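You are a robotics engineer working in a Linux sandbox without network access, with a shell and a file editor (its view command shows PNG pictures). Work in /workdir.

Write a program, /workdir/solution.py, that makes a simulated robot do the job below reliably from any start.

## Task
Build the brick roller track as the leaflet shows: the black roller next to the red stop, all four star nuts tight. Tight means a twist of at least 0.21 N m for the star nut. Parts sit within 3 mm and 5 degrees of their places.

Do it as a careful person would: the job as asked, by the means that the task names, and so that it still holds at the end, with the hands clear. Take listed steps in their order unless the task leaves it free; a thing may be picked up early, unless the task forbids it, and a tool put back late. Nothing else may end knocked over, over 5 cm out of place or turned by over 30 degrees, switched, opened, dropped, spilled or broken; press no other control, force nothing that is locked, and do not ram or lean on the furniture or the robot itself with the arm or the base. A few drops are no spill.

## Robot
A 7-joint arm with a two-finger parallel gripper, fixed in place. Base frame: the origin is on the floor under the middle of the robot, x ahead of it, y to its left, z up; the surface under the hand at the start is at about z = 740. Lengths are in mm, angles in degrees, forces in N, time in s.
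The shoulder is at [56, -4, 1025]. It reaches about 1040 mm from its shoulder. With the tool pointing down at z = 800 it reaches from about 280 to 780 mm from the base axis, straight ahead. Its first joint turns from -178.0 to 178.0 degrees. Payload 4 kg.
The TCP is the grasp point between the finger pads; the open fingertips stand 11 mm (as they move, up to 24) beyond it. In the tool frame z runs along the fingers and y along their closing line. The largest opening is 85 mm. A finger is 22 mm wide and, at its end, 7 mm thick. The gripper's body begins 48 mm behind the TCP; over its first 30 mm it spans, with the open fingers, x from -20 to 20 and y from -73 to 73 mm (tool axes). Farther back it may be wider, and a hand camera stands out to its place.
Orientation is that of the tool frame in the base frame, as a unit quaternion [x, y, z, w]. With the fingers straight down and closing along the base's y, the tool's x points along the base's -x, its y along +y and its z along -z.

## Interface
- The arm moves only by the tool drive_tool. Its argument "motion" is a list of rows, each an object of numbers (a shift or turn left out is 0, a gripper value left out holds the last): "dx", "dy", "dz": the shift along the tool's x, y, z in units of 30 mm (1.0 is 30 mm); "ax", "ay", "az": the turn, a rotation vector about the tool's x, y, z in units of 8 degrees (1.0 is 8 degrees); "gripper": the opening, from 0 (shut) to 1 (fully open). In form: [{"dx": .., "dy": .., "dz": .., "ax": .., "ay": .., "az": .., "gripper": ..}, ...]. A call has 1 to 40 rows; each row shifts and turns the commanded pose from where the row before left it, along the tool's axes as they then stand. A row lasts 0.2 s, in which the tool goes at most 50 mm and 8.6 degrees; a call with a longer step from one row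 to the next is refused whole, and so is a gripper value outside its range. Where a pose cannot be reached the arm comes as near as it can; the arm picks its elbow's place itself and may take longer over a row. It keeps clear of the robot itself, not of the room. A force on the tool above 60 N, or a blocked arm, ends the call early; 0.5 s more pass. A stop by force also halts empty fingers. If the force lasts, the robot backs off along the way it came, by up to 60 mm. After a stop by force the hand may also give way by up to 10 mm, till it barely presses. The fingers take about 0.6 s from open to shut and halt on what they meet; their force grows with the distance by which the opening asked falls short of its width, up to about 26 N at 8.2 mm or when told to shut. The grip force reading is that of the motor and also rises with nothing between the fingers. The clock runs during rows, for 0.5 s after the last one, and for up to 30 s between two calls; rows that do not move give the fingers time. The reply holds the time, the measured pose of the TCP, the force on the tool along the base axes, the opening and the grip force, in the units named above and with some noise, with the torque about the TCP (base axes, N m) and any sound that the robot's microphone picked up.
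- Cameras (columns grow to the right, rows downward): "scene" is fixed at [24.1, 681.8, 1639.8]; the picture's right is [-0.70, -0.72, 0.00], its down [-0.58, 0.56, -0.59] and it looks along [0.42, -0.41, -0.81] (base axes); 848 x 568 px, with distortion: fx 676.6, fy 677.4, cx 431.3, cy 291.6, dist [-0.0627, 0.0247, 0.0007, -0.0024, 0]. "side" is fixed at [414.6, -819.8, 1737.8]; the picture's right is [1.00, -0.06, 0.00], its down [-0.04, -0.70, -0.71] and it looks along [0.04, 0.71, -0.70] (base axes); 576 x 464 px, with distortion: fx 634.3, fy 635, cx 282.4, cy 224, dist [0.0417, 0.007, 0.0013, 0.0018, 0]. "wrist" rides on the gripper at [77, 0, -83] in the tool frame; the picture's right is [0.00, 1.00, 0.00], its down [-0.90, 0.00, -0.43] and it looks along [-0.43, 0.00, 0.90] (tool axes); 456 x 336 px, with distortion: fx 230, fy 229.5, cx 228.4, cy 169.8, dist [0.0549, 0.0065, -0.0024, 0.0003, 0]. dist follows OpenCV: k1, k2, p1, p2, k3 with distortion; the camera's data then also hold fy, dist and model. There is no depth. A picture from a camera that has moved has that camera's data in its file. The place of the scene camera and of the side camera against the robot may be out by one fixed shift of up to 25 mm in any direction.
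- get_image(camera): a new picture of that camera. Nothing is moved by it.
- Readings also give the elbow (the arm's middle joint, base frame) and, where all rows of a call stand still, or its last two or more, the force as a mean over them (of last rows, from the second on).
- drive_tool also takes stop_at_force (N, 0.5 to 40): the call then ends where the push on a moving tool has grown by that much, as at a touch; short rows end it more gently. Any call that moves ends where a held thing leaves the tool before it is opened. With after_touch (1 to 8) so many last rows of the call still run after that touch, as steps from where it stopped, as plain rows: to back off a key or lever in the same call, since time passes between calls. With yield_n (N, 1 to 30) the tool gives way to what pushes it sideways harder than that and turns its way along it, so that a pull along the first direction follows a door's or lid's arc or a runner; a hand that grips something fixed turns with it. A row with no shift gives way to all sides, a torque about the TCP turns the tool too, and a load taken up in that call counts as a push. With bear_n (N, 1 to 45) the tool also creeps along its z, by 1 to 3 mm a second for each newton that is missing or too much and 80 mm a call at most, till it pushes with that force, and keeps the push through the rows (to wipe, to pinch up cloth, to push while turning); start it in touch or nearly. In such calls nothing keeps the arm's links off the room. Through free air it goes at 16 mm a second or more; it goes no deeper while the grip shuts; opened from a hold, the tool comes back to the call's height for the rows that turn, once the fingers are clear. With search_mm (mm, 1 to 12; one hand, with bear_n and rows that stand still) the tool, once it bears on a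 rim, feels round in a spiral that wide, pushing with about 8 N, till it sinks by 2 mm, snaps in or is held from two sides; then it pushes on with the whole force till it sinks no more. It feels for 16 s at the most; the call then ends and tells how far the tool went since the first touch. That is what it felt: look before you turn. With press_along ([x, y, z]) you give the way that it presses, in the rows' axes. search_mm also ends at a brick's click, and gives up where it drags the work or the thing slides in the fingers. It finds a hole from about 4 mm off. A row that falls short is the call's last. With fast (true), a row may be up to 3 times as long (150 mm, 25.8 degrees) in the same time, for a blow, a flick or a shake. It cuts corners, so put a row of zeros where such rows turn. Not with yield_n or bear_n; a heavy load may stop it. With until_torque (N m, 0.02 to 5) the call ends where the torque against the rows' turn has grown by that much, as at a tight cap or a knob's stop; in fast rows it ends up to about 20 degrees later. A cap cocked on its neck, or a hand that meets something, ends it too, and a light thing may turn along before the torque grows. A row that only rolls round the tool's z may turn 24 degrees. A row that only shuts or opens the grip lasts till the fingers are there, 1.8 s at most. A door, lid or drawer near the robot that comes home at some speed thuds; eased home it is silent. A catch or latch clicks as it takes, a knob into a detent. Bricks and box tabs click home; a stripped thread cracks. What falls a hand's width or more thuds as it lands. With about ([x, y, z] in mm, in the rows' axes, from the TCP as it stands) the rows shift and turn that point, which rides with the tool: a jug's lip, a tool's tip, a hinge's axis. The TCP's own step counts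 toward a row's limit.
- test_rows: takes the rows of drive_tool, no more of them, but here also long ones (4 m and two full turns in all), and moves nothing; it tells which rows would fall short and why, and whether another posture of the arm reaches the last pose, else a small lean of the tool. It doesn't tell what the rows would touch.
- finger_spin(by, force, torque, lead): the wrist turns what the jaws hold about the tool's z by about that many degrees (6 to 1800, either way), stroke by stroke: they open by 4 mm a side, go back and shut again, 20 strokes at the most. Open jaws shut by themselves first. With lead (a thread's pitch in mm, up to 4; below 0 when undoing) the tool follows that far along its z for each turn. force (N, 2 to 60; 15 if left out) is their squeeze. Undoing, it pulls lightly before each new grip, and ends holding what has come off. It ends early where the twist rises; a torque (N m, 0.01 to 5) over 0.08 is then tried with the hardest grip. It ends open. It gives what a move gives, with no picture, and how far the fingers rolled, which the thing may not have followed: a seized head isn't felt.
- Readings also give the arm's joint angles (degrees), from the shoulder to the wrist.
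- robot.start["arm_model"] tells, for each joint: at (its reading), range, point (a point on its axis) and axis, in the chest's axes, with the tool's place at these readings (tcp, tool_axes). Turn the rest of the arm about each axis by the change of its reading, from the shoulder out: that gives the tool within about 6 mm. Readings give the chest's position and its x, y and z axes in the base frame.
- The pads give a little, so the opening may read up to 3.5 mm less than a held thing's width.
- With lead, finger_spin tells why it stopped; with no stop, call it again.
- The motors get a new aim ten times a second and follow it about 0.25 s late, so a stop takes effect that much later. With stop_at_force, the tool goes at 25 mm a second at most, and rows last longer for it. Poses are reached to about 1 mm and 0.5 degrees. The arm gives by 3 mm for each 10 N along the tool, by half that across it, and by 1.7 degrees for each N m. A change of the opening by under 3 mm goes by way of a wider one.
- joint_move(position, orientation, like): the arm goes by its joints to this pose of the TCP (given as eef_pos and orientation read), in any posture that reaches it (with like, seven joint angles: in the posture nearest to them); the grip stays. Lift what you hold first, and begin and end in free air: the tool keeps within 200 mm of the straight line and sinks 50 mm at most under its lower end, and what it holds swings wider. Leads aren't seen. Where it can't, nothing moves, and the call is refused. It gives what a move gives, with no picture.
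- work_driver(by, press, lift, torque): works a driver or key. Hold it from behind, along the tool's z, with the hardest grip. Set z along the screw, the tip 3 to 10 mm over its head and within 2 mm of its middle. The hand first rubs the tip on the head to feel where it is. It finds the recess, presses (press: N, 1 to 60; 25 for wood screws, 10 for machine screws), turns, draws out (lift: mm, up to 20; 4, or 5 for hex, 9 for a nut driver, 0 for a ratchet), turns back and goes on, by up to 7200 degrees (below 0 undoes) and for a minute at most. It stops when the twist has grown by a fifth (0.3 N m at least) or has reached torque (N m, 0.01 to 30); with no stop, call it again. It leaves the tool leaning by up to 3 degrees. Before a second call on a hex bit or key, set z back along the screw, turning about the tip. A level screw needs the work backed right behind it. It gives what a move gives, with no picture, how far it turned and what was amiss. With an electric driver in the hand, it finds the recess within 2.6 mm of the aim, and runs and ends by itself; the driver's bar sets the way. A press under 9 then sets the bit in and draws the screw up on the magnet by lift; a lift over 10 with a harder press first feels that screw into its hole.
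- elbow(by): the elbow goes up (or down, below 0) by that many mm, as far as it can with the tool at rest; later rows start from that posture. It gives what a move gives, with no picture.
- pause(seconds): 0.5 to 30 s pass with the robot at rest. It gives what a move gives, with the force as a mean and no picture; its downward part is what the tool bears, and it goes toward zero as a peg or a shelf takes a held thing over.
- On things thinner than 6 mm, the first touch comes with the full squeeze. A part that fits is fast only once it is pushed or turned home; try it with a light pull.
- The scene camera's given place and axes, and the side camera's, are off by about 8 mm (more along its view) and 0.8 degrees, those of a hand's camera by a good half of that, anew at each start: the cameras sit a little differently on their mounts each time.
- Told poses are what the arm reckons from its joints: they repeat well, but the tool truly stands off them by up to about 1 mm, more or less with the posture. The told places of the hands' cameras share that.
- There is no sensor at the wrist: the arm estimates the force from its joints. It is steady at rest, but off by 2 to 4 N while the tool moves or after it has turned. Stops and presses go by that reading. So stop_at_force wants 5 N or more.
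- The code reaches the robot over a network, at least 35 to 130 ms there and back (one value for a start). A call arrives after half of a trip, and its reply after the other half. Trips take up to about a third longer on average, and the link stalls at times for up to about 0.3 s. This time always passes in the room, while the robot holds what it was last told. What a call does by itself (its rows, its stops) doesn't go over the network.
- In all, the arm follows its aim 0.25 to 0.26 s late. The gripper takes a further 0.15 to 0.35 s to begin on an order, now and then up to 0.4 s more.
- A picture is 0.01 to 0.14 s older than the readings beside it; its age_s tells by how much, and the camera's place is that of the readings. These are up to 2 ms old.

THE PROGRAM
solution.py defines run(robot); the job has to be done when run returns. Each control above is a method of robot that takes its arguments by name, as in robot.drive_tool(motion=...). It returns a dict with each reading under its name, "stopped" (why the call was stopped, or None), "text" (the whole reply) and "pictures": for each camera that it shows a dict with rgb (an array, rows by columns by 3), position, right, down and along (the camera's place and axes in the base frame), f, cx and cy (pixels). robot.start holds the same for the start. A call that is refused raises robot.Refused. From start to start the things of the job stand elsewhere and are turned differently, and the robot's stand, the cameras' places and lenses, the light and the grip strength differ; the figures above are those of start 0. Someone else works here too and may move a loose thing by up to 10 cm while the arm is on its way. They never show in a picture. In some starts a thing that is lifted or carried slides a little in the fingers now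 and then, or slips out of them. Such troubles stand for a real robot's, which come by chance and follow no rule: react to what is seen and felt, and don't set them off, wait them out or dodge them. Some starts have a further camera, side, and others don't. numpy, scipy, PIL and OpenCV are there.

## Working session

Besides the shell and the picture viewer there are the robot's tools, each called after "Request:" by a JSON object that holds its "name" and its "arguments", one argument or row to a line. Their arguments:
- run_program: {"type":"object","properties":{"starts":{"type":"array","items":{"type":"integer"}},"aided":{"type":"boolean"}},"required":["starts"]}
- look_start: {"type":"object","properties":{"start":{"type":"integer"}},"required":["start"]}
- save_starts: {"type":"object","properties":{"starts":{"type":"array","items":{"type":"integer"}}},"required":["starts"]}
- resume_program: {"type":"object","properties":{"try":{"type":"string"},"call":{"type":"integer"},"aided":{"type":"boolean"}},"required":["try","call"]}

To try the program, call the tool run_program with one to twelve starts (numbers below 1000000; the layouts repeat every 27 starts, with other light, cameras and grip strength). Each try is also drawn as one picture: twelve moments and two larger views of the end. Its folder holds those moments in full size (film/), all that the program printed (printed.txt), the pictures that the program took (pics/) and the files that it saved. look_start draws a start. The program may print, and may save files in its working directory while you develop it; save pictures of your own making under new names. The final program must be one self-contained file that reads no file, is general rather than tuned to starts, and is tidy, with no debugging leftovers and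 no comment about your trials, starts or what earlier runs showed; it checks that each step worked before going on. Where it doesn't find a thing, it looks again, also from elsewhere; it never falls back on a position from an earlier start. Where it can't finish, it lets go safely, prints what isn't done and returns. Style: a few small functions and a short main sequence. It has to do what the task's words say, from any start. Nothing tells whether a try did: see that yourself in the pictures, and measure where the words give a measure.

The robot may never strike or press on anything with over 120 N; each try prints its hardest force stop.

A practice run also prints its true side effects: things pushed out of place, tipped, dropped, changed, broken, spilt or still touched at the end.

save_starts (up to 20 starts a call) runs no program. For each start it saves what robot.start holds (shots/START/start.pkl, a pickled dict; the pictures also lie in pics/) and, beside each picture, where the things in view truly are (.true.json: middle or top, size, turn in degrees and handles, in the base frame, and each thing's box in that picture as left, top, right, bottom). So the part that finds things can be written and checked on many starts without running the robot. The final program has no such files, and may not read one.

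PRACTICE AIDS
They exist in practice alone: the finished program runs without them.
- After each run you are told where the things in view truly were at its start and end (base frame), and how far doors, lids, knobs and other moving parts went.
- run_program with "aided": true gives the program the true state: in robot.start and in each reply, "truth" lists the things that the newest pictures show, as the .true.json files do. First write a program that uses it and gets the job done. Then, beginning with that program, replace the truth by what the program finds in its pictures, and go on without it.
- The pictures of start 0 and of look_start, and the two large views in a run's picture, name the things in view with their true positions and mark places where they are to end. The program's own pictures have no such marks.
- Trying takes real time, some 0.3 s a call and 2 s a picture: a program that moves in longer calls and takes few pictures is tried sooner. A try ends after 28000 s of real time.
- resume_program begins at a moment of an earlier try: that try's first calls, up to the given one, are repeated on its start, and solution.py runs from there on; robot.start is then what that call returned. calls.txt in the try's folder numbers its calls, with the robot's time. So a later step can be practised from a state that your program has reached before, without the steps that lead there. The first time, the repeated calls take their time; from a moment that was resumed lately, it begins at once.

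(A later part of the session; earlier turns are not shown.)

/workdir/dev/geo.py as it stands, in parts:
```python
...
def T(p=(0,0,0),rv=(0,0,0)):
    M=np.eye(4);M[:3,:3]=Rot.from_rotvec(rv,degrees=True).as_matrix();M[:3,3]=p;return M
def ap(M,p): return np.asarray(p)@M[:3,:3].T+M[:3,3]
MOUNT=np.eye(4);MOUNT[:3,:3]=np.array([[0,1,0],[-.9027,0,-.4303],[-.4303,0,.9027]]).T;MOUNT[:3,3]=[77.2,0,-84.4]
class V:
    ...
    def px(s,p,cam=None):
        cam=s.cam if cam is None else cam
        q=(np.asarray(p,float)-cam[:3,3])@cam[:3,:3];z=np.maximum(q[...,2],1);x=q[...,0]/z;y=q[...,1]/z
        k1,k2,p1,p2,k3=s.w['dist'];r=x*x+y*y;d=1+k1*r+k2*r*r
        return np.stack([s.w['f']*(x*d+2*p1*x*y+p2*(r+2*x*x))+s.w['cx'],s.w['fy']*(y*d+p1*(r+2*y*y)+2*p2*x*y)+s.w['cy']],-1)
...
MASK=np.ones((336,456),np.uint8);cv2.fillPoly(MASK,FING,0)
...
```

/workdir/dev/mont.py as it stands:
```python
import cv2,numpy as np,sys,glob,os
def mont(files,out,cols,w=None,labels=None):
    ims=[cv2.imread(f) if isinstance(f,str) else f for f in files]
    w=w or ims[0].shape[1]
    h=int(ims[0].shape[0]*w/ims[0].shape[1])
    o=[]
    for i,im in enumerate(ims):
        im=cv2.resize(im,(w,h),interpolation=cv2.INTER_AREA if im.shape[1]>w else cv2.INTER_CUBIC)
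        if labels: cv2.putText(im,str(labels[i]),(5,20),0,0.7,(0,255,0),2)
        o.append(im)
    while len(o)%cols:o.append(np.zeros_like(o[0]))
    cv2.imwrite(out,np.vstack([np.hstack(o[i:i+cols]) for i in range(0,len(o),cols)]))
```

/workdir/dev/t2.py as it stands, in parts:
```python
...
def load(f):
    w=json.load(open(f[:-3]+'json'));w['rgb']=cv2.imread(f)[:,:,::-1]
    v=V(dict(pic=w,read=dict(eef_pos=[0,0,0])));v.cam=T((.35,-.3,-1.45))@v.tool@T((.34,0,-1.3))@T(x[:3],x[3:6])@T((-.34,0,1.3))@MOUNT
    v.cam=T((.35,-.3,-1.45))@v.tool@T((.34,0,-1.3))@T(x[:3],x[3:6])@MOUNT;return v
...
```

Request:
{"name": "run_program", "arguments": {
  "starts": [13,15,16,18,19,20,21,22,23,24,25,26],
  "aided": true
}}

```text
start 13: the program ran to its end; ended at 329 s after 263 calls; force stops 0; side effects: none; picture: runs/011_start13/film.png
truly, at the start (base frame, mm): track bed middle [678.0, 200.0, 791.0], turned -90.0 degrees; slotted side plate middle [597.0, 422.0, 760.0], turned 5.0 degrees; keeper bar middle [628.0, 479.0, 745.0], turned 1.0 degrees; guide rail middle [450.0, 654.0, 747.0], turned 88.0 degrees; slotted side plate middle [412.0, 221.0, 760.0], turned 91.0 degrees; keeper bar middle [673.0, -101.0, 745.0], turned -6.0 degrees; guide rail middle [671.0, -192.0, 747.0], turned -2.0 degrees; steel roller middle [505.0, 201.0, 759.0], turned -90.0 degrees; steel roller middle [505.0, 149.0, 759.0], turned -90.0 degrees; steel roller middle [505.0, 97.0, 759.0], turned -90.0 degrees; steel roller middle [505.0, 304.0, 759.0], turned -90.0 degrees; brake roller middle [505.0, 253.0, 759.0], turned -90.0 degrees; end stop middle [517.0, 36.0, 775.0], turned -78.0 degrees; spacer middle [568.0, 355.0, 750.0], turned -115.0 degrees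; spacer middle [429.0, -43.0, 750.0], turned -23.0 degrees; spacer middle [852.0, 583.0, 750.0], turned 1.0 degrees
truly, at the end (base frame, mm): track bed middle [678.0, 200.0, 791.0], turned -90.0 degrees; slotted side plate middle [597.0, 422.0, 760.0], turned 5.0 degrees; keeper bar middle [628.0, 479.0, 745.0], turned 1.0 degrees; guide rail middle [450.0, 654.0, 747.0], turned 88.0 degrees; slotted side plate middle [412.0, 221.0, 760.0], turned 91.0 degrees; keeper bar middle [673.0, -101.0, 745.0], turned -6.0 degrees; guide rail middle [671.0, -193.0, 747.0], turned -2.0 degrees; steel roller middle [505.0, 201.0, 759.0], turned -90.0 degrees; steel roller middle [505.0, 149.0, 759.0], turned -90.0 degrees; steel roller middle [505.0, 97.0, 759.0], turned -90.0 degrees; steel roller middle [505.0, 304.0, 759.0], turned -90.0 degrees; brake roller middle [505.0, 253.0, 759.0], turned -90.0 degrees; end stop middle [518.0, 36.0, 775.0], turned -78.0 degrees; spacer middle [568.0, 355.0, 750.0], turned -115.0 degrees; spacer middle [430.0, -43.0, 750.0], turned -24.0 degrees; spacer middle [852.0, 583.0, 750.0], turned 1.0 degrees

start 15: the program ran to its end; ended at 328 s after 263 calls; force stops 0; side effects: none; picture: runs/011_start15/film.png
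truly, at the start (base frame, mm): track bed middle [625.0, 292.0, 791.0], turned -89.0 degrees; slotted side plate middle [526.0, 546.0, 760.0], turned -7.0 degrees; keeper bar middle [577.0, 779.0, 745.0], turned 178.0 degrees; guide rail middle [589.0, 621.0, 747.0], turned 8.0 degrees; slotted side plate middle [635.0, 60.0, 760.0], turned 0.0 degrees; keeper bar middle [558.0, 14.0, 745.0], turned 2.0 degrees; guide rail middle [556.0, -34.0, 747.0], turned 0.0 degrees; steel roller middle [455.0, 301.0, 759.0], turned -90.0 degrees; steel roller middle [455.0, 249.0, 759.0], turned -90.0 degrees; steel roller middle [455.0, 197.0, 759.0], turned -90.0 degrees; steel roller middle [455.0, 404.0, 759.0], turned -90.0 degrees; brake roller middle [455.0, 353.0, 759.0], turned -90.0 degrees; end stop middle [443.0, 123.0, 775.0], turned -100.0 degrees; spacer middle [600.0, 701.0, 750.0], turned 128.0 degrees; spacer middle [517.0, 129.0, 750.0], turned 141.0 degrees; spacer middle [409.0, 492.0, 750.0], turned 104.0 degrees
truly, at the end (base frame, mm): track bed middle [625.0, 292.0, 791.0], turned -89.0 degrees; slotted side plate middle [526.0, 546.0, 760.0], turned -7.0 degrees; keeper bar middle [577.0, 779.0, 745.0], turned 178.0 degrees; guide rail middle [589.0, 621.0, 747.0], turned 8.0 degrees; slotted side plate middle [635.0, 60.0, 760.0], turned 0.0 degrees; keeper bar middle [559.0, 12.0, 745.0], turned 2.0 degrees; guide rail middle [554.0, -35.0, 747.0], turned 0.0 degrees; steel roller middle [455.0, 301.0, 759.0], turned -90.0 degrees; steel roller middle [455.0, 249.0, 759.0], turned -90.0 degrees; steel roller middle [455.0, 197.0, 759.0], turned -90.0 degrees; steel roller middle [455.0, 404.0, 759.0], turned -90.0 degrees; brake roller middle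 [455.0, 353.0, 759.0], turned -90.0 degrees; end stop middle [441.0, 124.0, 775.0], turned -97.0 degrees; spacer middle [600.0, 701.0, 750.0], turned 128.0 degrees; spacer middle [518.0, 127.0, 750.0], turned 142.0 degrees; spacer middle [777.0, -69.0, 750.0], turned 40.0 degrees

start 16: the program ran to its end; ended at 296 s after 242 calls; force stops 0; side effects: none; picture: runs/011_start16/film.png
truly, at the start (base frame, mm): track bed middle [575.0, 171.0, 791.0], turned -87.0 degrees; slotted side plate middle [471.0, 389.0, 760.0], turned 1.0 degrees; keeper bar middle [532.0, 432.0, 745.0], turned -1.0 degrees; guide rail middle [353.0, 607.0, 747.0], turned -104.0 degrees; slotted side plate middle [480.0, -61.0, 760.0], turned -3.0 degrees; keeper bar middle [479.0, -128.0, 745.0], turned -1.0 degrees; guide rail middle [501.0, -170.0, 747.0], turned -1.0 degrees; steel roller middle [405.0, 151.0, 759.0], turned -90.0 degrees; steel roller middle [405.0, 99.0, 759.0], turned -90.0 degrees; steel roller middle [405.0, 47.0, 759.0], turned -90.0 degrees; steel roller middle [405.0, 253.0, 759.0], turned -90.0 degrees; brake roller middle [405.0, 203.0, 759.0], turned -90.0 degrees; end stop middle [411.0, -8.0, 775.0], turned -76.0 degrees; spacer middle [752.0, 559.0, 750.0], turned 91.0 degrees; spacer middle [358.0, -226.0, 750.0], turned 112.0 degrees; spacer middle [646.0, 634.0, 750.0], turned -5.0 degrees
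truly, at the end (base frame, mm): track bed middle [575.0, 171.0, 791.0], turned -87.0 degrees; slotted side plate middle [471.0, 389.0, 760.0], turned 1.0 degrees; keeper bar middle [532.0, 432.0, 745.0], turned -1.0 degrees; guide rail middle [353.0, 607.0, 747.0], turned -104.0 degrees; slotted side plate middle [479.0, -52.0, 760.0], turned -6.0 degrees; keeper bar middle [435.0, -86.0, 745.0], turned -1.0 degrees; guide rail middle [501.0, -170.0, 747.0], turned -1.0 degrees; steel roller middle [405.0, 151.0, 759.0], turned -90.0 degrees; steel roller middle [405.0, 99.0, 759.0], turned -90.0 degrees; steel roller middle [405.0, 47.0, 759.0], turned -90.0 degrees; steel roller middle [405.0, 253.0, 759.0], turned -90.0 degrees; brake roller middle [405.0, 203.0, 759.0], turned -90.0 degrees; end stop middle [412.0, -9.0, 775.0], turned -76.0 degrees; spacer middle [752.0, 559.0, 750.0], turned 91.0 degrees; spacer middle [357.0, -227.0, 750.0], turned 112.0 degrees; spacer middle [646.0, 634.0, 750.0], turned -5.0 degrees
MOVED 0 keeper bar [ 479. -128.  745.] -1.0 ([436.0, -85.0, 745.0], -1.0)
stopped keeper bar 59.1 [436.7, -85.0, 774.8] F [-1.5, -0.2, 1.0] T [-0.19, -0.01, -0.07] w 30.5 0.1 j [2, 37, 21, 118, -27, 30, 39] stopped in row 1: the force on the tool changed by as much as was asked; the commanded pose now lies on the row's line, as far along as the tool got

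start 18: the program ran to its end; ended at 318 s after 263 calls; force stops 0; side effects: none; picture: runs/011_start18/film.png
truly, at the start (base frame, mm): track bed middle [615.0, 271.0, 791.0], turned -89.0 degrees; slotted side plate middle [538.0, 482.0, 760.0], turned 2.0 degrees; keeper bar middle [558.0, 535.0, 745.0], turned -3.0 degrees; guide rail middle [548.0, 575.0, 747.0], turned 0.0 degrees; slotted side plate middle [526.0, 24.0, 760.0], turned 6.0 degrees; keeper bar middle [548.0, -25.0, 745.0], turned 0.0 degrees; guide rail middle [545.0, -89.0, 747.0], turned -9.0 degrees; steel roller middle [455.0, 251.0, 759.0], turned -90.0 degrees; steel roller middle [455.0, 199.0, 759.0], turned -90.0 degrees; steel roller middle [455.0, 147.0, 759.0], turned -90.0 degrees; steel roller middle [455.0, 354.0, 759.0], turned -90.0 degrees; brake roller middle [455.0, 303.0, 759.0], turned -90.0 degrees; end stop middle [421.0, 98.0, 775.0], turned -84.0 degrees; spacer middle [736.0, 703.0, 750.0], turned 173.0 degrees; spacer middle [561.0, -192.0, 750.0], turned -142.0 degrees; spacer middle [643.0, 620.0, 750.0], turned 145.0 degrees
truly, at the end (base frame, mm): track bed middle [615.0, 271.0, 791.0], turned -89.0 degrees; slotted side plate middle [538.0, 482.0, 760.0], turned 2.0 degrees; keeper bar middle [558.0, 535.0, 745.0], turned -3.0 degrees; guide rail middle [548.0, 575.0, 747.0], turned 0.0 degrees; slotted side plate middle [526.0, 24.0, 760.0], turned 6.0 degrees; keeper bar middle [549.0, -27.0, 745.0], turned 0.0 degrees; guide rail middle [544.0, -91.0, 747.0], turned -8.0 degrees; steel roller middle [455.0, 251.0, 759.0], turned -90.0 degrees; steel roller middle [455.0, 199.0, 759.0], turned -90.0 degrees; steel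 roller middle [455.0, 147.0, 759.0], turned -90.0 degrees; steel roller middle [455.0, 354.0, 759.0], turned -90.0 degrees; brake roller middle [455.0, 303.0, 759.0], turned -90.0 degrees; end stop middle [423.0, 97.0, 775.0], turned -84.0 degrees; spacer middle [736.0, 703.0, 750.0], turned 173.0 degrees; spacer middle [560.0, -191.0, 750.0], turned -143.0 degrees; spacer middle [643.0, 620.0, 750.0], turned 145.0 degrees

start 19: the program ran to its end; ended at 251 s after 203 calls; force stops 0; side effects: none; picture: runs/011_start19/film.png
truly, at the start (base frame, mm): track bed middle [670.0, 199.0, 791.0], turned -91.0 degrees; slotted side plate middle [564.0, 416.0, 760.0], turned -2.0 degrees; keeper bar middle [582.0, 463.0, 745.0], turned -2.0 degrees; guide rail middle [621.0, 530.0, 747.0], turned -5.0 degrees; slotted side plate middle [577.0, -16.0, 760.0], turned -2.0 degrees; keeper bar middle [609.0, -80.0, 745.0], turned -177.0 degrees; guide rail middle [615.0, -121.0, 747.0], turned 0.0 degrees; steel roller middle [505.0, 201.0, 759.0], turned -90.0 degrees; steel roller middle [505.0, 149.0, 759.0], turned -90.0 degrees; steel roller middle [505.0, 97.0, 759.0], turned -90.0 degrees; steel roller middle [505.0, 304.0, 759.0], turned -90.0 degrees; brake roller middle [505.0, 253.0, 759.0], turned -90.0 degrees; end stop middle [504.0, 44.0, 775.0], turned -84.0 degrees; spacer middle [621.0, 596.0, 750.0], turned -116.0 degrees; spacer middle [754.0, -229.0, 750.0], turned -92.0 degrees; spacer middle [584.0, 623.0, 750.0], turned 179.0 degrees
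truly, at the end (base frame, mm): track bed middle [670.0, 199.0, 791.0], turned -91.0 degrees; slotted side plate middle [564.0, 416.0, 760.0], turned -2.0 degrees; keeper bar middle [582.0, 463.0, 745.0], turned -2.0 degrees; guide rail middle [621.0, 530.0, 747.0], turned -5.0 degrees; slotted side plate middle [577.0, -16.0, 760.0], turned -2.0 degrees; keeper bar middle [611.0, -79.0, 745.0], turned -176.0 degrees; guide rail middle [614.0, -119.0, 747.0], turned 1.0 degrees; steel roller middle [505.0, 201.0, 759.0], turned -90.0 degrees; steel roller middle [505.0, 149.0, 759.0], turned -90.0 degrees; steel roller middle [505.0, 97.0, 759.0], turned -90.0 degrees; steel roller middle [505.0, 304.0, 759.0], turned -90.0 degrees; brake roller middle [505.0, 253.0, 759.0], turned -90.0 degrees; end stop middle [504.0, 45.0, 775.0], turned -83.0 degrees; spacer middle [621.0, 596.0, 750.0], turned -116.0 degrees; spacer middle [754.0, -229.0, 750.0], turned -92.0 degrees; spacer middle [584.0, 623.0, 750.0], turned 179.0 degrees
 60.0 [609.0, -80.4, 817.1] F [-0.9, -0.1, -0.4] T [0.04, -0.13, 0.08] w 0.0 18.8 j [4, 48, 23, 81, -20, 55, 27] stopped in row 8: the held thing left the tool; the commanded pose is now the measured one
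DROP 0 keeper bar 0 2.5

start 20: the program ran to its end; ended at 257 s after 209 calls; force stops 0; side effects: none; picture: runs/011_start20/film.png
truly, at the start (base frame, mm): track bed middle [616.0, 285.0, 791.0], turned -89.0 degrees; slotted side plate middle [539.0, 489.0, 760.0], turned -1.0 degrees; keeper bar middle [534.0, 536.0, 745.0], turned 0.0 degrees; guide rail middle [548.0, 575.0, 747.0], turned 0.0 degrees; slotted side plate middle [517.0, 43.0, 760.0], turned -1.0 degrees; keeper bar middle [518.0, -39.0, 745.0], turned -2.0 degrees; guide rail middle [673.0, -248.0, 747.0], turned 178.0 degrees; steel roller middle [455.0, 251.0, 759.0], turned -90.0 degrees; steel roller middle [455.0, 199.0, 759.0], turned -90.0 degrees; steel roller middle [455.0, 147.0, 759.0], turned -90.0 degrees; steel roller middle [455.0, 354.0, 759.0], turned -90.0 degrees; brake roller middle [455.0, 303.0, 759.0], turned -90.0 degrees; end stop middle [452.0, 87.0, 775.0], turned -104.0 degrees; spacer middle [409.0, 775.0, 750.0], turned -31.0 degrees; spacer middle [504.0, -135.0, 750.0], turned 1.0 degrees; spacer middle [462.0, 450.0, 750.0], turned -56.0 degrees
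truly, at the end (base frame, mm): track bed middle [616.0, 285.0, 791.0], turned -89.0 degrees; slotted side plate middle [539.0, 489.0, 760.0], turned -1.0 degrees; keeper bar middle [534.0, 536.0, 745.0], turned 0.0 degrees; guide rail middle [548.0, 575.0, 747.0], turned 0.0 degrees; slotted side plate middle [517.0, 43.0, 760.0], turned -1.0 degrees; keeper bar middle [519.0, -39.0, 745.0], turned -2.0 degrees; guide rail middle [673.0, -248.0, 747.0], turned 178.0 degrees; steel roller middle [455.0, 251.0, 759.0], turned -90.0 degrees; steel roller middle [455.0, 199.0, 759.0], turned -90.0 degrees; steel roller middle [455.0, 147.0, 759.0], turned -90.0 degrees; steel roller middle [455.0, 354.0, 759.0], turned -90.0 degrees; brake roller middle [455.0, 303.0, 759.0], turned -90.0 degrees; end stop middle [451.0, 86.0, 775.0], turned -104.0 degrees; spacer middle [409.0, 775.0, 750.0], turned -31.0 degrees; spacer middle [503.0, -136.0, 750.0], turned 1.0 degrees; spacer middle [462.0, 450.0, 750.0], turned -56.0 degrees

start 21: the program ran to its end; ended at 346 s after 263 calls; force stops 0; side effects: none; picture: runs/011_start21/film.png
truly, at the start (base frame, mm): track bed middle [570.0, 201.0, 791.0], turned -89.0 degrees; slotted side plate middle [563.0, 439.0, 760.0], turned -180.0 degrees; keeper bar middle [471.0, 483.0, 745.0], turned 4.0 degrees; guide rail middle [531.0, 532.0, 747.0], turned 180.0 degrees; slotted side plate middle [591.0, -307.0, 760.0], turned -6.0 degrees; keeper bar middle [490.0, -74.0, 745.0], turned -5.0 degrees; guide rail middle [498.0, -125.0, 747.0], turned 0.0 degrees; steel roller middle [405.0, 201.0, 759.0], turned -90.0 degrees; steel roller middle [405.0, 149.0, 759.0], turned -90.0 degrees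; steel roller middle [405.0, 97.0, 759.0], turned -90.0 degrees; steel roller middle [405.0, 304.0, 759.0], turned -90.0 degrees; brake roller middle [405.0, 253.0, 759.0], turned -90.0 degrees; end stop middle [366.0, 8.0, 775.0], turned -130.0 degrees; spacer middle [363.0, 634.0, 750.0], turned -141.0 degrees; spacer middle [401.0, -180.0, 750.0], turned -9.0 degrees; spacer middle [449.0, 634.0, 750.0], turned -93.0 degrees
truly, at the end (base frame, mm): track bed middle [570.0, 201.0, 791.0], turned -89.0 degrees; slotted side plate middle [563.0, 439.0, 760.0], turned -180.0 degrees; keeper bar middle [471.0, 483.0, 745.0], turned 4.0 degrees; guide rail middle [531.0, 532.0, 747.0], turned 180.0 degrees; slotted side plate middle [591.0, -307.0, 760.0], turned -6.0 degrees; keeper bar middle [490.0, -73.0, 745.0], turned -5.0 degrees; guide rail middle [498.0, -125.0, 747.0], turned 0.0 degrees; steel roller middle [405.0, 201.0, 759.0], turned -90.0 degrees; steel roller middle [405.0, 149.0, 759.0], turned -90.0 degrees; steel roller middle [405.0, 97.0, 759.0], turned -90.0 degrees; steel roller middle [405.0, 304.0, 759.0], turned -90.0 degrees; brake roller middle [405.0, 253.0, 759.0], turned -90.0 degrees; end stop middle [368.0, 5.0, 775.0], turned -129.0 degrees; spacer middle [363.0, 634.0, 750.0], turned -141.0 degrees; spacer middle [403.0, -179.0, 750.0], turned -9.0 degrees; spacer middle [449.0, 634.0, 750.0], turned -93.0 degrees

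start 22: the program ran to its end; ended at 317 s after 252 calls; force stops 0; side effects: none; picture: runs/011_start22/film.png
truly, at the start (base frame, mm): track bed middle [628.0, 250.0, 791.0], turned -90.0 degrees; slotted side plate middle [538.0, 488.0, 760.0], turned 179.0 degrees; keeper bar middle [564.0, 532.0, 745.0], turned 1.0 degrees; guide rail middle [535.0, 578.0, 747.0], turned 2.0 degrees; slotted side plate middle [524.0, 41.0, 760.0], turned 1.0 degrees; keeper bar middle [606.0, -28.0, 745.0], turned 3.0 degrees; guide rail middle [550.0, -93.0, 747.0], turned 9.0 degrees; steel roller middle [455.0, 251.0, 759.0], turned -90.0 degrees; steel roller middle [455.0, 199.0, 759.0], turned -90.0 degrees; steel roller middle [455.0, 147.0, 759.0], turned -90.0 degrees; steel roller middle [455.0, 353.0, 759.0], turned -90.0 degrees; brake roller middle [455.0, 303.0, 759.0], turned -90.0 degrees; end stop middle [435.0, 98.0, 775.0], turned -90.0 degrees; spacer middle [375.0, 431.0, 750.0], turned 40.0 degrees; spacer middle [506.0, -246.0, 750.0], turned -24.0 degrees; spacer middle [532.0, 445.0, 750.0], turned -128.0 degrees
truly, at the end (base frame, mm): track bed middle [628.0, 250.0, 791.0], turned -90.0 degrees; slotted side plate middle [538.0, 488.0, 760.0], turned 179.0 degrees; keeper bar middle [564.0, 532.0, 745.0], turned 1.0 degrees; guide rail middle [535.0, 578.0, 747.0], turned 2.0 degrees; slotted side plate middle [524.0, 41.0, 760.0], turned 1.0 degrees; keeper bar middle [607.0, -28.0, 745.0], turned 3.0 degrees; guide rail middle [551.0, -93.0, 747.0], turned 9.0 degrees; steel roller middle [455.0, 251.0, 759.0], turned -90.0 degrees; steel roller middle [455.0, 199.0, 759.0], turned -90.0 degrees; steel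 roller middle [455.0, 147.0, 759.0], turned -90.0 degrees; steel roller middle [455.0, 353.0, 759.0], turned -90.0 degrees; brake roller middle [455.0, 303.0, 759.0], turned -90.0 degrees; end stop middle [435.0, 99.0, 775.0], turned -90.0 degrees; spacer middle [375.0, 431.0, 750.0], turned 40.0 degrees; spacer middle [423.0, -259.0, 750.0], turned -19.0 degrees; spacer middle [532.0, 445.0, 750.0], turned -128.0 degrees
MOVED 12 spacer [ 506. -246.  750.] -24.0 ([424.0, -259.0, 750.0], -19.0)

start 23: the program ran to its end; ended at 340 s after 264 calls; force stops 0; side effects: none; picture: runs/011_start23/film.png
truly, at the start (base frame, mm): track bed middle [623.0, 184.0, 791.0], turned -90.0 degrees; slotted side plate middle [543.0, 435.0, 760.0], turned -1.0 degrees; keeper bar middle [547.0, 472.0, 745.0], turned 0.0 degrees; guide rail middle [535.0, 552.0, 747.0], turned 4.0 degrees; slotted side plate middle [548.0, -23.0, 760.0], turned -2.0 degrees; keeper bar middle [543.0, -66.0, 745.0], turned 3.0 degrees; guide rail middle [558.0, -142.0, 747.0], turned -2.0 degrees; steel roller middle [455.0, 201.0, 759.0], turned -90.0 degrees; steel roller middle [455.0, 149.0, 759.0], turned -90.0 degrees; steel roller middle [455.0, 97.0, 759.0], turned -90.0 degrees; steel roller middle [455.0, 303.0, 759.0], turned -90.0 degrees; brake roller middle [455.0, 253.0, 759.0], turned -90.0 degrees; end stop middle [476.0, 20.0, 775.0], turned -84.0 degrees; spacer middle [428.0, 360.0, 750.0], turned -6.0 degrees; spacer middle [365.0, -121.0, 750.0], turned 33.0 degrees; spacer middle [447.0, 619.0, 750.0], turned -81.0 degrees
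truly, at the end (base frame, mm): track bed middle [623.0, 184.0, 791.0], turned -90.0 degrees; slotted side plate middle [543.0, 435.0, 760.0], turned -1.0 degrees; keeper bar middle [547.0, 472.0, 745.0], turned 0.0 degrees; guide rail middle [535.0, 552.0, 747.0], turned 4.0 degrees; slotted side plate middle [548.0, -23.0, 760.0], turned -2.0 degrees; keeper bar middle [545.0, -66.0, 745.0], turned 3.0 degrees; guide rail middle [558.0, -144.0, 747.0], turned -2.0 degrees; steel roller middle [455.0, 201.0, 759.0], turned -90.0 degrees; steel roller middle [455.0, 149.0, 759.0], turned -90.0 degrees; steel roller middle [455.0, 97.0, 759.0], turned -90.0 degrees; steel roller middle [455.0, 303.0, 759.0], turned -90.0 degrees; brake roller middle [455.0, 253.0, 759.0], turned -90.0 degrees; end stop middle [478.0, 20.0, 775.0], turned -84.0 degrees; spacer middle [428.0, 360.0, 750.0], turned -6.0 degrees; spacer middle [366.0, -120.0, 750.0], turned 49.0 degrees; spacer middle [447.0, 619.0, 750.0], turned -81.0 degrees
SLIP 15 spacer 17 [[-1, 0, 17, 0, 1, 18], [-1, 1, 16, 16, 0, 17], [-1, 0, 17, 16, 0, 17]]

start 24: the program ran to its end; ended at 324 s after 263 calls; force stops 0; side effects: none; picture: runs/011_start24/film.png
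truly, at the start (base frame, mm): track bed middle [578.0, 177.0, 791.0], turned -92.0 degrees; slotted side plate middle [455.0, 420.0, 760.0], turned 175.0 degrees; keeper bar middle [319.0, 618.0, 745.0], turned 92.0 degrees; guide rail middle [593.0, 502.0, 747.0], turned 173.0 degrees; slotted side plate middle [473.0, -29.0, 760.0], turned 1.0 degrees; keeper bar middle [517.0, -74.0, 745.0], turned 2.0 degrees; guide rail middle [498.0, -125.0, 747.0], turned 0.0 degrees; steel roller middle [405.0, 201.0, 759.0], turned -90.0 degrees; steel roller middle [405.0, 149.0, 759.0], turned -90.0 degrees; steel roller middle [405.0, 97.0, 759.0], turned -90.0 degrees; steel roller middle [405.0, 304.0, 759.0], turned -90.0 degrees; brake roller middle [405.0, 253.0, 759.0], turned -90.0 degrees; end stop middle [392.0, 38.0, 775.0], turned -100.0 degrees; spacer middle [570.0, 630.0, 750.0], turned 55.0 degrees; spacer middle [313.0, 18.0, 750.0], turned -86.0 degrees; spacer middle [413.0, 602.0, 750.0], turned 171.0 degrees
truly, at the end (base frame, mm): track bed middle [578.0, 177.0, 791.0], turned -92.0 degrees; slotted side plate middle [455.0, 420.0, 760.0], turned 175.0 degrees; keeper bar middle [319.0, 618.0, 745.0], turned 92.0 degrees; guide rail middle [593.0, 502.0, 747.0], turned 173.0 degrees; slotted side plate middle [473.0, -29.0, 760.0], turned 1.0 degrees; keeper bar middle [518.0, -76.0, 745.0], turned 2.0 degrees; guide rail middle [498.0, -127.0, 747.0], turned 0.0 degrees; steel roller middle [405.0, 201.0, 759.0], turned -90.0 degrees; steel roller middle [405.0, 149.0, 759.0], turned -90.0 degrees; steel roller middle [405.0, 97.0, 759.0], turned -90.0 degrees; steel roller middle [405.0, 304.0, 759.0], turned -90.0 degrees; brake roller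 middle [405.0, 253.0, 759.0], turned -90.0 degrees; end stop middle [392.0, 37.0, 775.0], turned -101.0 degrees; spacer middle [570.0, 630.0, 750.0], turned 55.0 degrees; spacer middle [313.0, 19.0, 750.0], turned -86.0 degrees; spacer middle [413.0, 602.0, 750.0], turned 171.0 degrees

start 25: the program ran to its end; ended at 326 s after 263 calls; force stops 0; side effects: none; picture: runs/011_start25/film.png
truly, at the start (base frame, mm): track bed middle [578.0, 250.0, 791.0], turned -90.0 degrees; slotted side plate middle [488.0, 470.0, 760.0], turned -9.0 degrees; keeper bar middle [486.0, 526.0, 745.0], turned 0.0 degrees; guide rail middle [604.0, 579.0, 747.0], turned -177.0 degrees; slotted side plate middle [485.0, 28.0, 760.0], turned -7.0 degrees; keeper bar middle [561.0, -41.0, 745.0], turned 0.0 degrees; guide rail middle [507.0, -84.0, 747.0], turned -1.0 degrees; steel roller middle [405.0, 251.0, 759.0], turned -90.0 degrees; steel roller middle [405.0, 199.0, 759.0], turned -90.0 degrees; steel roller middle [405.0, 147.0, 759.0], turned -90.0 degrees; steel roller middle [405.0, 354.0, 759.0], turned -90.0 degrees; brake roller middle [405.0, 303.0, 759.0], turned -90.0 degrees; end stop middle [381.0, 86.0, 775.0], turned -91.0 degrees; spacer middle [617.0, 731.0, 750.0], turned 114.0 degrees; spacer middle [345.0, -38.0, 750.0], turned -139.0 degrees; spacer middle [346.0, 679.0, 750.0], turned -75.0 degrees
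truly, at the end (base frame, mm): track bed middle [578.0, 250.0, 791.0], turned -90.0 degrees; slotted side plate middle [488.0, 470.0, 760.0], turned -9.0 degrees; keeper bar middle [486.0, 526.0, 745.0], turned 0.0 degrees; guide rail middle [604.0, 579.0, 747.0], turned -177.0 degrees; slotted side plate middle [485.0, 28.0, 760.0], turned -7.0 degrees; keeper bar middle [558.0, -39.0, 745.0], turned 0.0 degrees; guide rail middle [506.0, -82.0, 747.0], turned -2.0 degrees; steel roller middle [405.0, 251.0, 759.0], turned -90.0 degrees; steel roller middle [405.0, 199.0, 759.0], turned -90.0 degrees; steel roller middle [405.0, 147.0, 759.0], turned -90.0 degrees; steel roller middle [405.0, 354.0, 759.0], turned -90.0 degrees; brake roller middle [405.0, 303.0, 759.0], turned -90.0 degrees; end stop middle [382.0, 88.0, 775.0], turned -91.0 degrees; spacer middle [617.0, 731.0, 750.0], turned 114.0 degrees; spacer middle [344.0, -38.0, 750.0], turned -139.0 degrees; spacer middle [346.0, 679.0, 750.0], turned -75.0 degrees

start 26: the program ran to its end; ended at 190 s after 155 calls; force stops 0; side effects: none; picture: runs/011_start26/film.png
truly, at the start (base frame, mm): track bed middle [728.0, 200.0, 791.0], turned -90.0 degrees; slotted side plate middle [616.0, 593.0, 760.0], turned 11.0 degrees; keeper bar middle [666.0, 480.0, 745.0], turned 1.0 degrees; guide rail middle [648.0, 525.0, 747.0], turned 0.0 degrees; slotted side plate middle [648.0, -25.0, 760.0], turned 0.0 degrees; keeper bar middle [704.0, -238.0, 745.0], turned 7.0 degrees; guide rail middle [651.0, -122.0, 747.0], turned -2.0 degrees; steel roller middle [555.0, 201.0, 759.0], turned -90.0 degrees; steel roller middle [555.0, 149.0, 759.0], turned -90.0 degrees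; steel roller middle [555.0, 97.0, 759.0], turned -90.0 degrees; steel roller middle [555.0, 304.0, 759.0], turned -90.0 degrees; brake roller middle [555.0, 253.0, 759.0], turned -90.0 degrees; end stop middle [527.0, 45.0, 775.0], turned -98.0 degrees; spacer middle [762.0, 668.0, 750.0], turned 33.0 degrees; spacer middle [734.0, 7.0, 750.0], turned 109.0 degrees; spacer middle [602.0, 433.0, 750.0], turned -170.0 degrees
truly, at the end (base frame, mm): track bed middle [728.0, 200.0, 791.0], turned -90.0 degrees; slotted side plate middle [616.0, 593.0, 760.0], turned 11.0 degrees; keeper bar middle [666.0, 480.0, 745.0], turned 1.0 degrees; guide rail middle [648.0, 525.0, 747.0], turned 0.0 degrees; slotted side plate middle [648.0, -25.0, 760.0], turned 0.0 degrees; keeper bar middle [704.0, -238.0, 745.0], turned 7.0 degrees; guide rail middle [651.0, -122.0, 747.0], turned -2.0 degrees; steel roller middle [555.0, 201.0, 759.0], turned -90.0 degrees; steel roller middle [555.0, 149.0, 759.0], turned -90.0 degrees; steel roller middle [555.0, 97.0, 759.0], turned -90.0 degrees; steel roller middle [555.0, 304.0, 759.0], turned -90.0 degrees; brake roller middle [555.0, 253.0, 759.0], turned -90.0 degrees; end stop middle [528.0, 44.0, 775.0], turned -98.0 degrees; spacer middle [762.0, 668.0, 750.0], turned 33.0 degrees; spacer middle [734.0, 7.0, 750.0], turned 109.0 degrees; spacer middle [602.0, 433.0, 750.0], turned -170.0 degrees
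```

```bash
cd /workdir; mkdir -p data; for d in runs/009_start* runs/010_start* runs/011_start*; do s=${d##*start}; cp $d/log.pkl data/survey$s.pkl; done; cd dev; cat > t5.py <<'E'
from geo import *
import geo
from mont import mont
geo.MOUNT[:3,3]=[76.9,0,-83.1]
ims=[]
for s in range(27):
    L=pickle.load(open(f'/workdir/data/survey{s}.pkl','rb'))
    Vs=[V(l) for l in L if l.get('tag')=='survey']
    X,Y=np.meshgrid(np.arange(1100,200,-3.),np.arange(1000,-500,-3.),indexing='ij');P=np.stack([X,Y,0*X+745],-1)
    acc=np.zeros(X.shape+(3,));ws=np.zeros(X.shape)+1e-9
    for v in Vs:
        uv=v.px(P).astype(np.float32);im=cv2.remap(v.rgb,uv[...,0],uv[...,1],cv2.INTER_LINEAR)
        m=cv2.remap(cv2.erode(MASK,np.ones((9,9))),uv[...,0],uv[...,1],cv2.INTER_NEAREST)
        w=m*(300/np.linalg.norm(P-v.cam[:3,3],axis=-1))**12
        acc+=im*w[...,None];ws+=w
    ims.append((acc/ws[...,None])[:,:,::-1].clip(0,255).astype(np.uint8))
mont(ims[:15],'a.png',3,500,list(range(15)));mont(ims[15:],'b.png',3,500,list(range(15,27)))
E
python t5.py
```

```text
(no output)
```

View /workdir/dev/a.png

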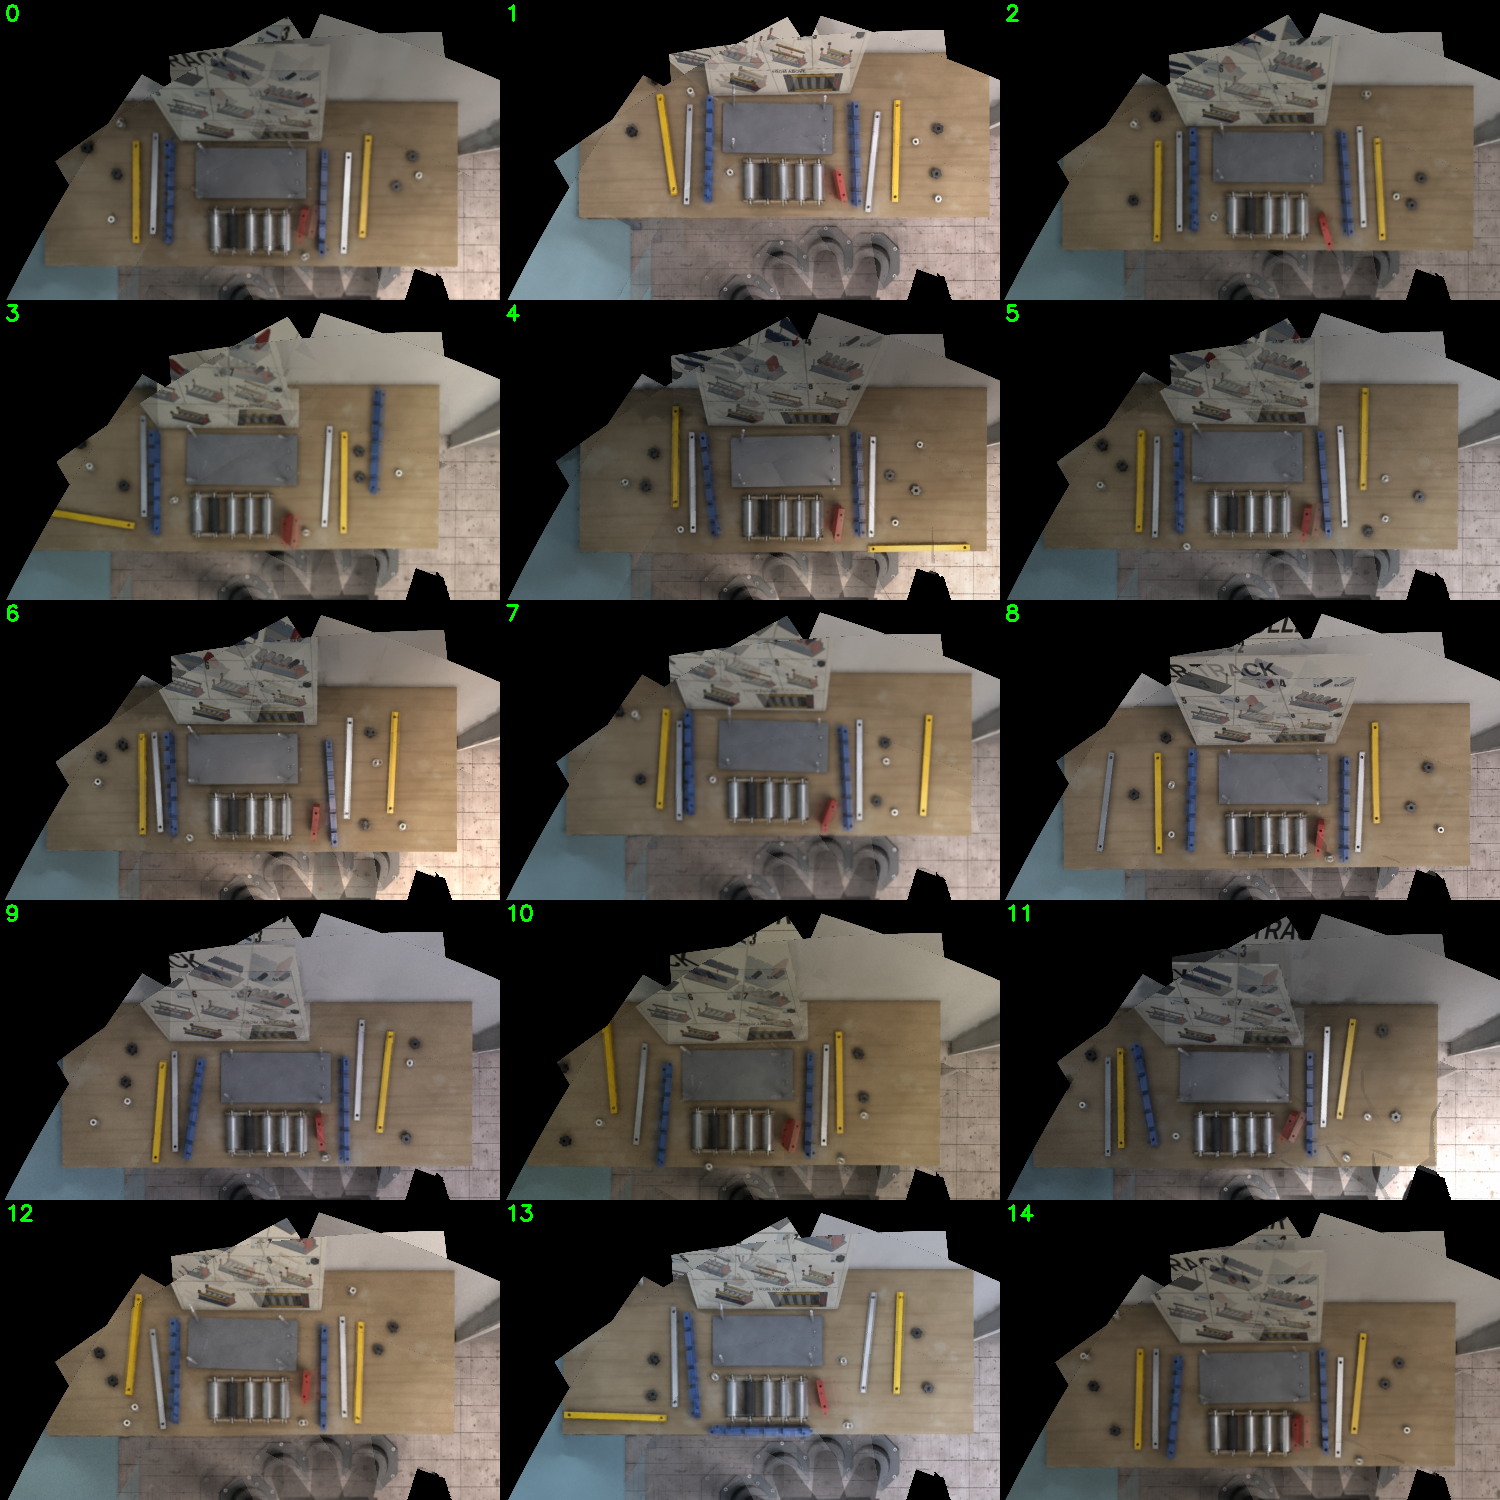

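```bash
cd /workdir/dev; cat > t6.py <<'E'
from geo import *
import geo,collections
geo.MOUNT[:3,3]=[76.9,0,-83.1]
D=collections.defaultdict(list)
for s in range(27):
    L=pickle.load(open(f'/workdir/data/survey{s}.pkl','rb'))
    Vs=[V(l) for l in L if l.get('tag')=='survey']
    tr=[l for l in L if l.get('tag')=='scene'][0]['truth']; tr=tr['things'] if isinstance(tr,dict) else tr
    def feat(c): c=c+6; return np.stack([np.log(c[...,0]/c[...,1]),np.log(c[...,2]/c[...,1]),np.log(c[...,1])],-1)
    X,Y=np.meshgrid(np.arange(470,780,5.),np.arange(-300,700,5.));P=np.stack([X,Y,0*X+740],-1).reshape(-1,3)
    def samp(v,P):
        uv=v.px(P).round().astype(int);ok=(uv[:,0]>0)&(uv[:,0]<455)&(uv[:,1]>0)&(uv[:,1]<335);uv=uv[ok];uv=uv[MASK[uv[:,1],uv[:,0]]>0];return feat(v.rgb[uv[:,1],uv[:,0]])
    W=np.vstack([samp(v,P) for v in Vs]); W=W[(W[:,1]<-.1)&(W[:,0]>0)]; w0=np.median(W,0)
    print(s,w0,np.array([np.median(q[(abs(q[:,:2]-w0[:2])<.15).all(1)],0)-w0 for q in [samp(v,P) for v in Vs]]).std(0),end=' | ' if s%3<2 else '\n')
    D['wood'].append(W[::50]-w0)
    for t in tr:
        M=T([t['centre'][0],t['centre'][1],t['foot_top_z'][1]],(0,0,t['yaw']))
        n=t['name'];l=t['size'][0]
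        if n=='track bed': M[2,3]=746;p=[[x,y,0] for x in(-80,-40,0,40,80) for y in(-40,0,40)]
        elif l==300: p=[[x,0,0] for x in(-78,-26,26,78)]
        elif n=='spacer': continue
        elif n=='end stop': p=[[0,0,0]]
        else: p=[[0,y,-2] for y in(-30,0,30)]
        for v in Vs: D[n].append(samp(v,ap(M,p))-w0)
for k,v in D.items():
    v=np.vstack(v);print(k,len(v),*[np.percentile(v[:,i],[3,20,50,80,97]) for i in range(3)])
E
python t6.py; cat > t7.py <<'E'
from geo import *
from mont import mont
ims=[]
for s in (0,11,13,10):
    L=pickle.load(open(f'/workdir/data/survey{s}.pkl','rb'))
    c=[l['pic']['rgb'][:,:,::-1].copy() for l in L if l.get('tag')=='calib']
    ims+=[c[0],c[1],c[4]]
mont(ims,'a.png',3,520)
E
python t7.py
```

```text
0 [ 0.14 -0.22  4.43] [0.01 0.01 0.13] | 1 [ 0.16 -0.2   4.81] [0.01 0.01 0.06] | 2 [ 0.13 -0.22  4.48] [0.01 0.01 0.08]
3 [ 0.14 -0.26  4.7 ] [0.02 0.02 0.13] | 4 [ 0.14 -0.21  4.33] [0.03 0.02 0.14] | 5 [ 0.12 -0.19  4.49] [0.01 0.01 0.15]
6 [ 0.17 -0.23  4.55] [0.03 0.03 0.15] | 7 [ 0.14 -0.2   4.57] [0.02 0.02 0.11] | 8 [ 0.15 -0.2   4.62] [0.01 0.01 0.07]
9 [ 0.13 -0.15  4.56] [0.01 0.01 0.08] | 10 [ 0.16 -0.3   4.54] [0.01 0.01 0.16] | 11 [ 0.12 -0.18  4.39] [0.01 0.01 0.17]
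12 [ 0.16 -0.23  4.73] [0.01 0.01 0.09] | 13 [ 0.09 -0.14  4.81] [0.01 0.01 0.1 ] | 14 [ 0.16 -0.24  4.47] [0.01 0.01 0.11]
15 [ 0.11 -0.2   4.51] [0.01 0.01 0.13] | 16 [ 0.2  -0.26  4.62] [0.02 0.02 0.11] | 17 [ 0.12 -0.2   4.61] [0.01 0.01 0.1 ]
18 [ 0.16 -0.28  4.69] [0.01 0.01 0.16] | 19 [ 0.16 -0.2   4.55] [0.01 0.01 0.12] | 20 [ 0.14 -0.15  4.56] [0.01 0.01 0.07]
21 [ 0.15 -0.27  4.62] [0.02 0.02 0.1 ] | 22 [ 0.18 -0.26  4.61] [0.02 0.02 0.23] | 23 [ 0.11 -0.2   4.53] [0.01 0.01 0.09]
24 [ 0.16 -0.27  4.68] [0.02 0.01 0.13] | 25 [ 0.13 -0.22  4.45] [0.01 0.01 0.13] | 26 [ 0.14 -0.19  4.52] [0.02 0.02 0.09]
wood 14884 [-0.09 -0.03  0.    0.02  0.06] [-0.68 -0.02  0.    0.03  0.12] [-0.68 -0.24  0.    0.21  0.45]
track bed 2042 [-0.19 -0.17 -0.16 -0.15 -0.13] [0.22 0.24 0.25 0.26 0.28] [-0.31 -0.17 -0.06  0.04  0.2 ]
slotted side plate 796 [-0.6  -0.49 -0.38 -0.29 -0.17] [0.35 0.51 0.59 0.65 0.7 ] [-0.43 -0.25 -0.05  0.14  0.47]
keeper bar 770 [-0.21 -0.18 -0.14 -0.13 -0.1 ] [0.18 0.22 0.23 0.26 0.29] [-0.09  0.24  0.54  0.8   1.09]
guide rail 663 [-0.    0.03  0.05  0.06  0.08] [-1.3  -1.05 -0.77 -0.55 -0.24] [0.06 0.31 0.5  0.62 0.82]
steel roller 1647 [-0.22 -0.18 -0.15 -0.14 -0.12] [0.19 0.21 0.23 0.25 0.28] [-0.22  0.12  0.54  0.88  1.08]
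brake roller 388 [-0.18 -0.16 -0.14 -0.12 -0.08] [0.17 0.21 0.23 0.24 0.27] [-0.91 -0.72 -0.62 -0.52 -0.4 ]
end stop 114 [0.34 0.48 0.61 0.75 0.9 ] [0.07 0.13 0.15 0.17 0.19] [-0.76 -0.41 -0.19  0.    0.26]
```

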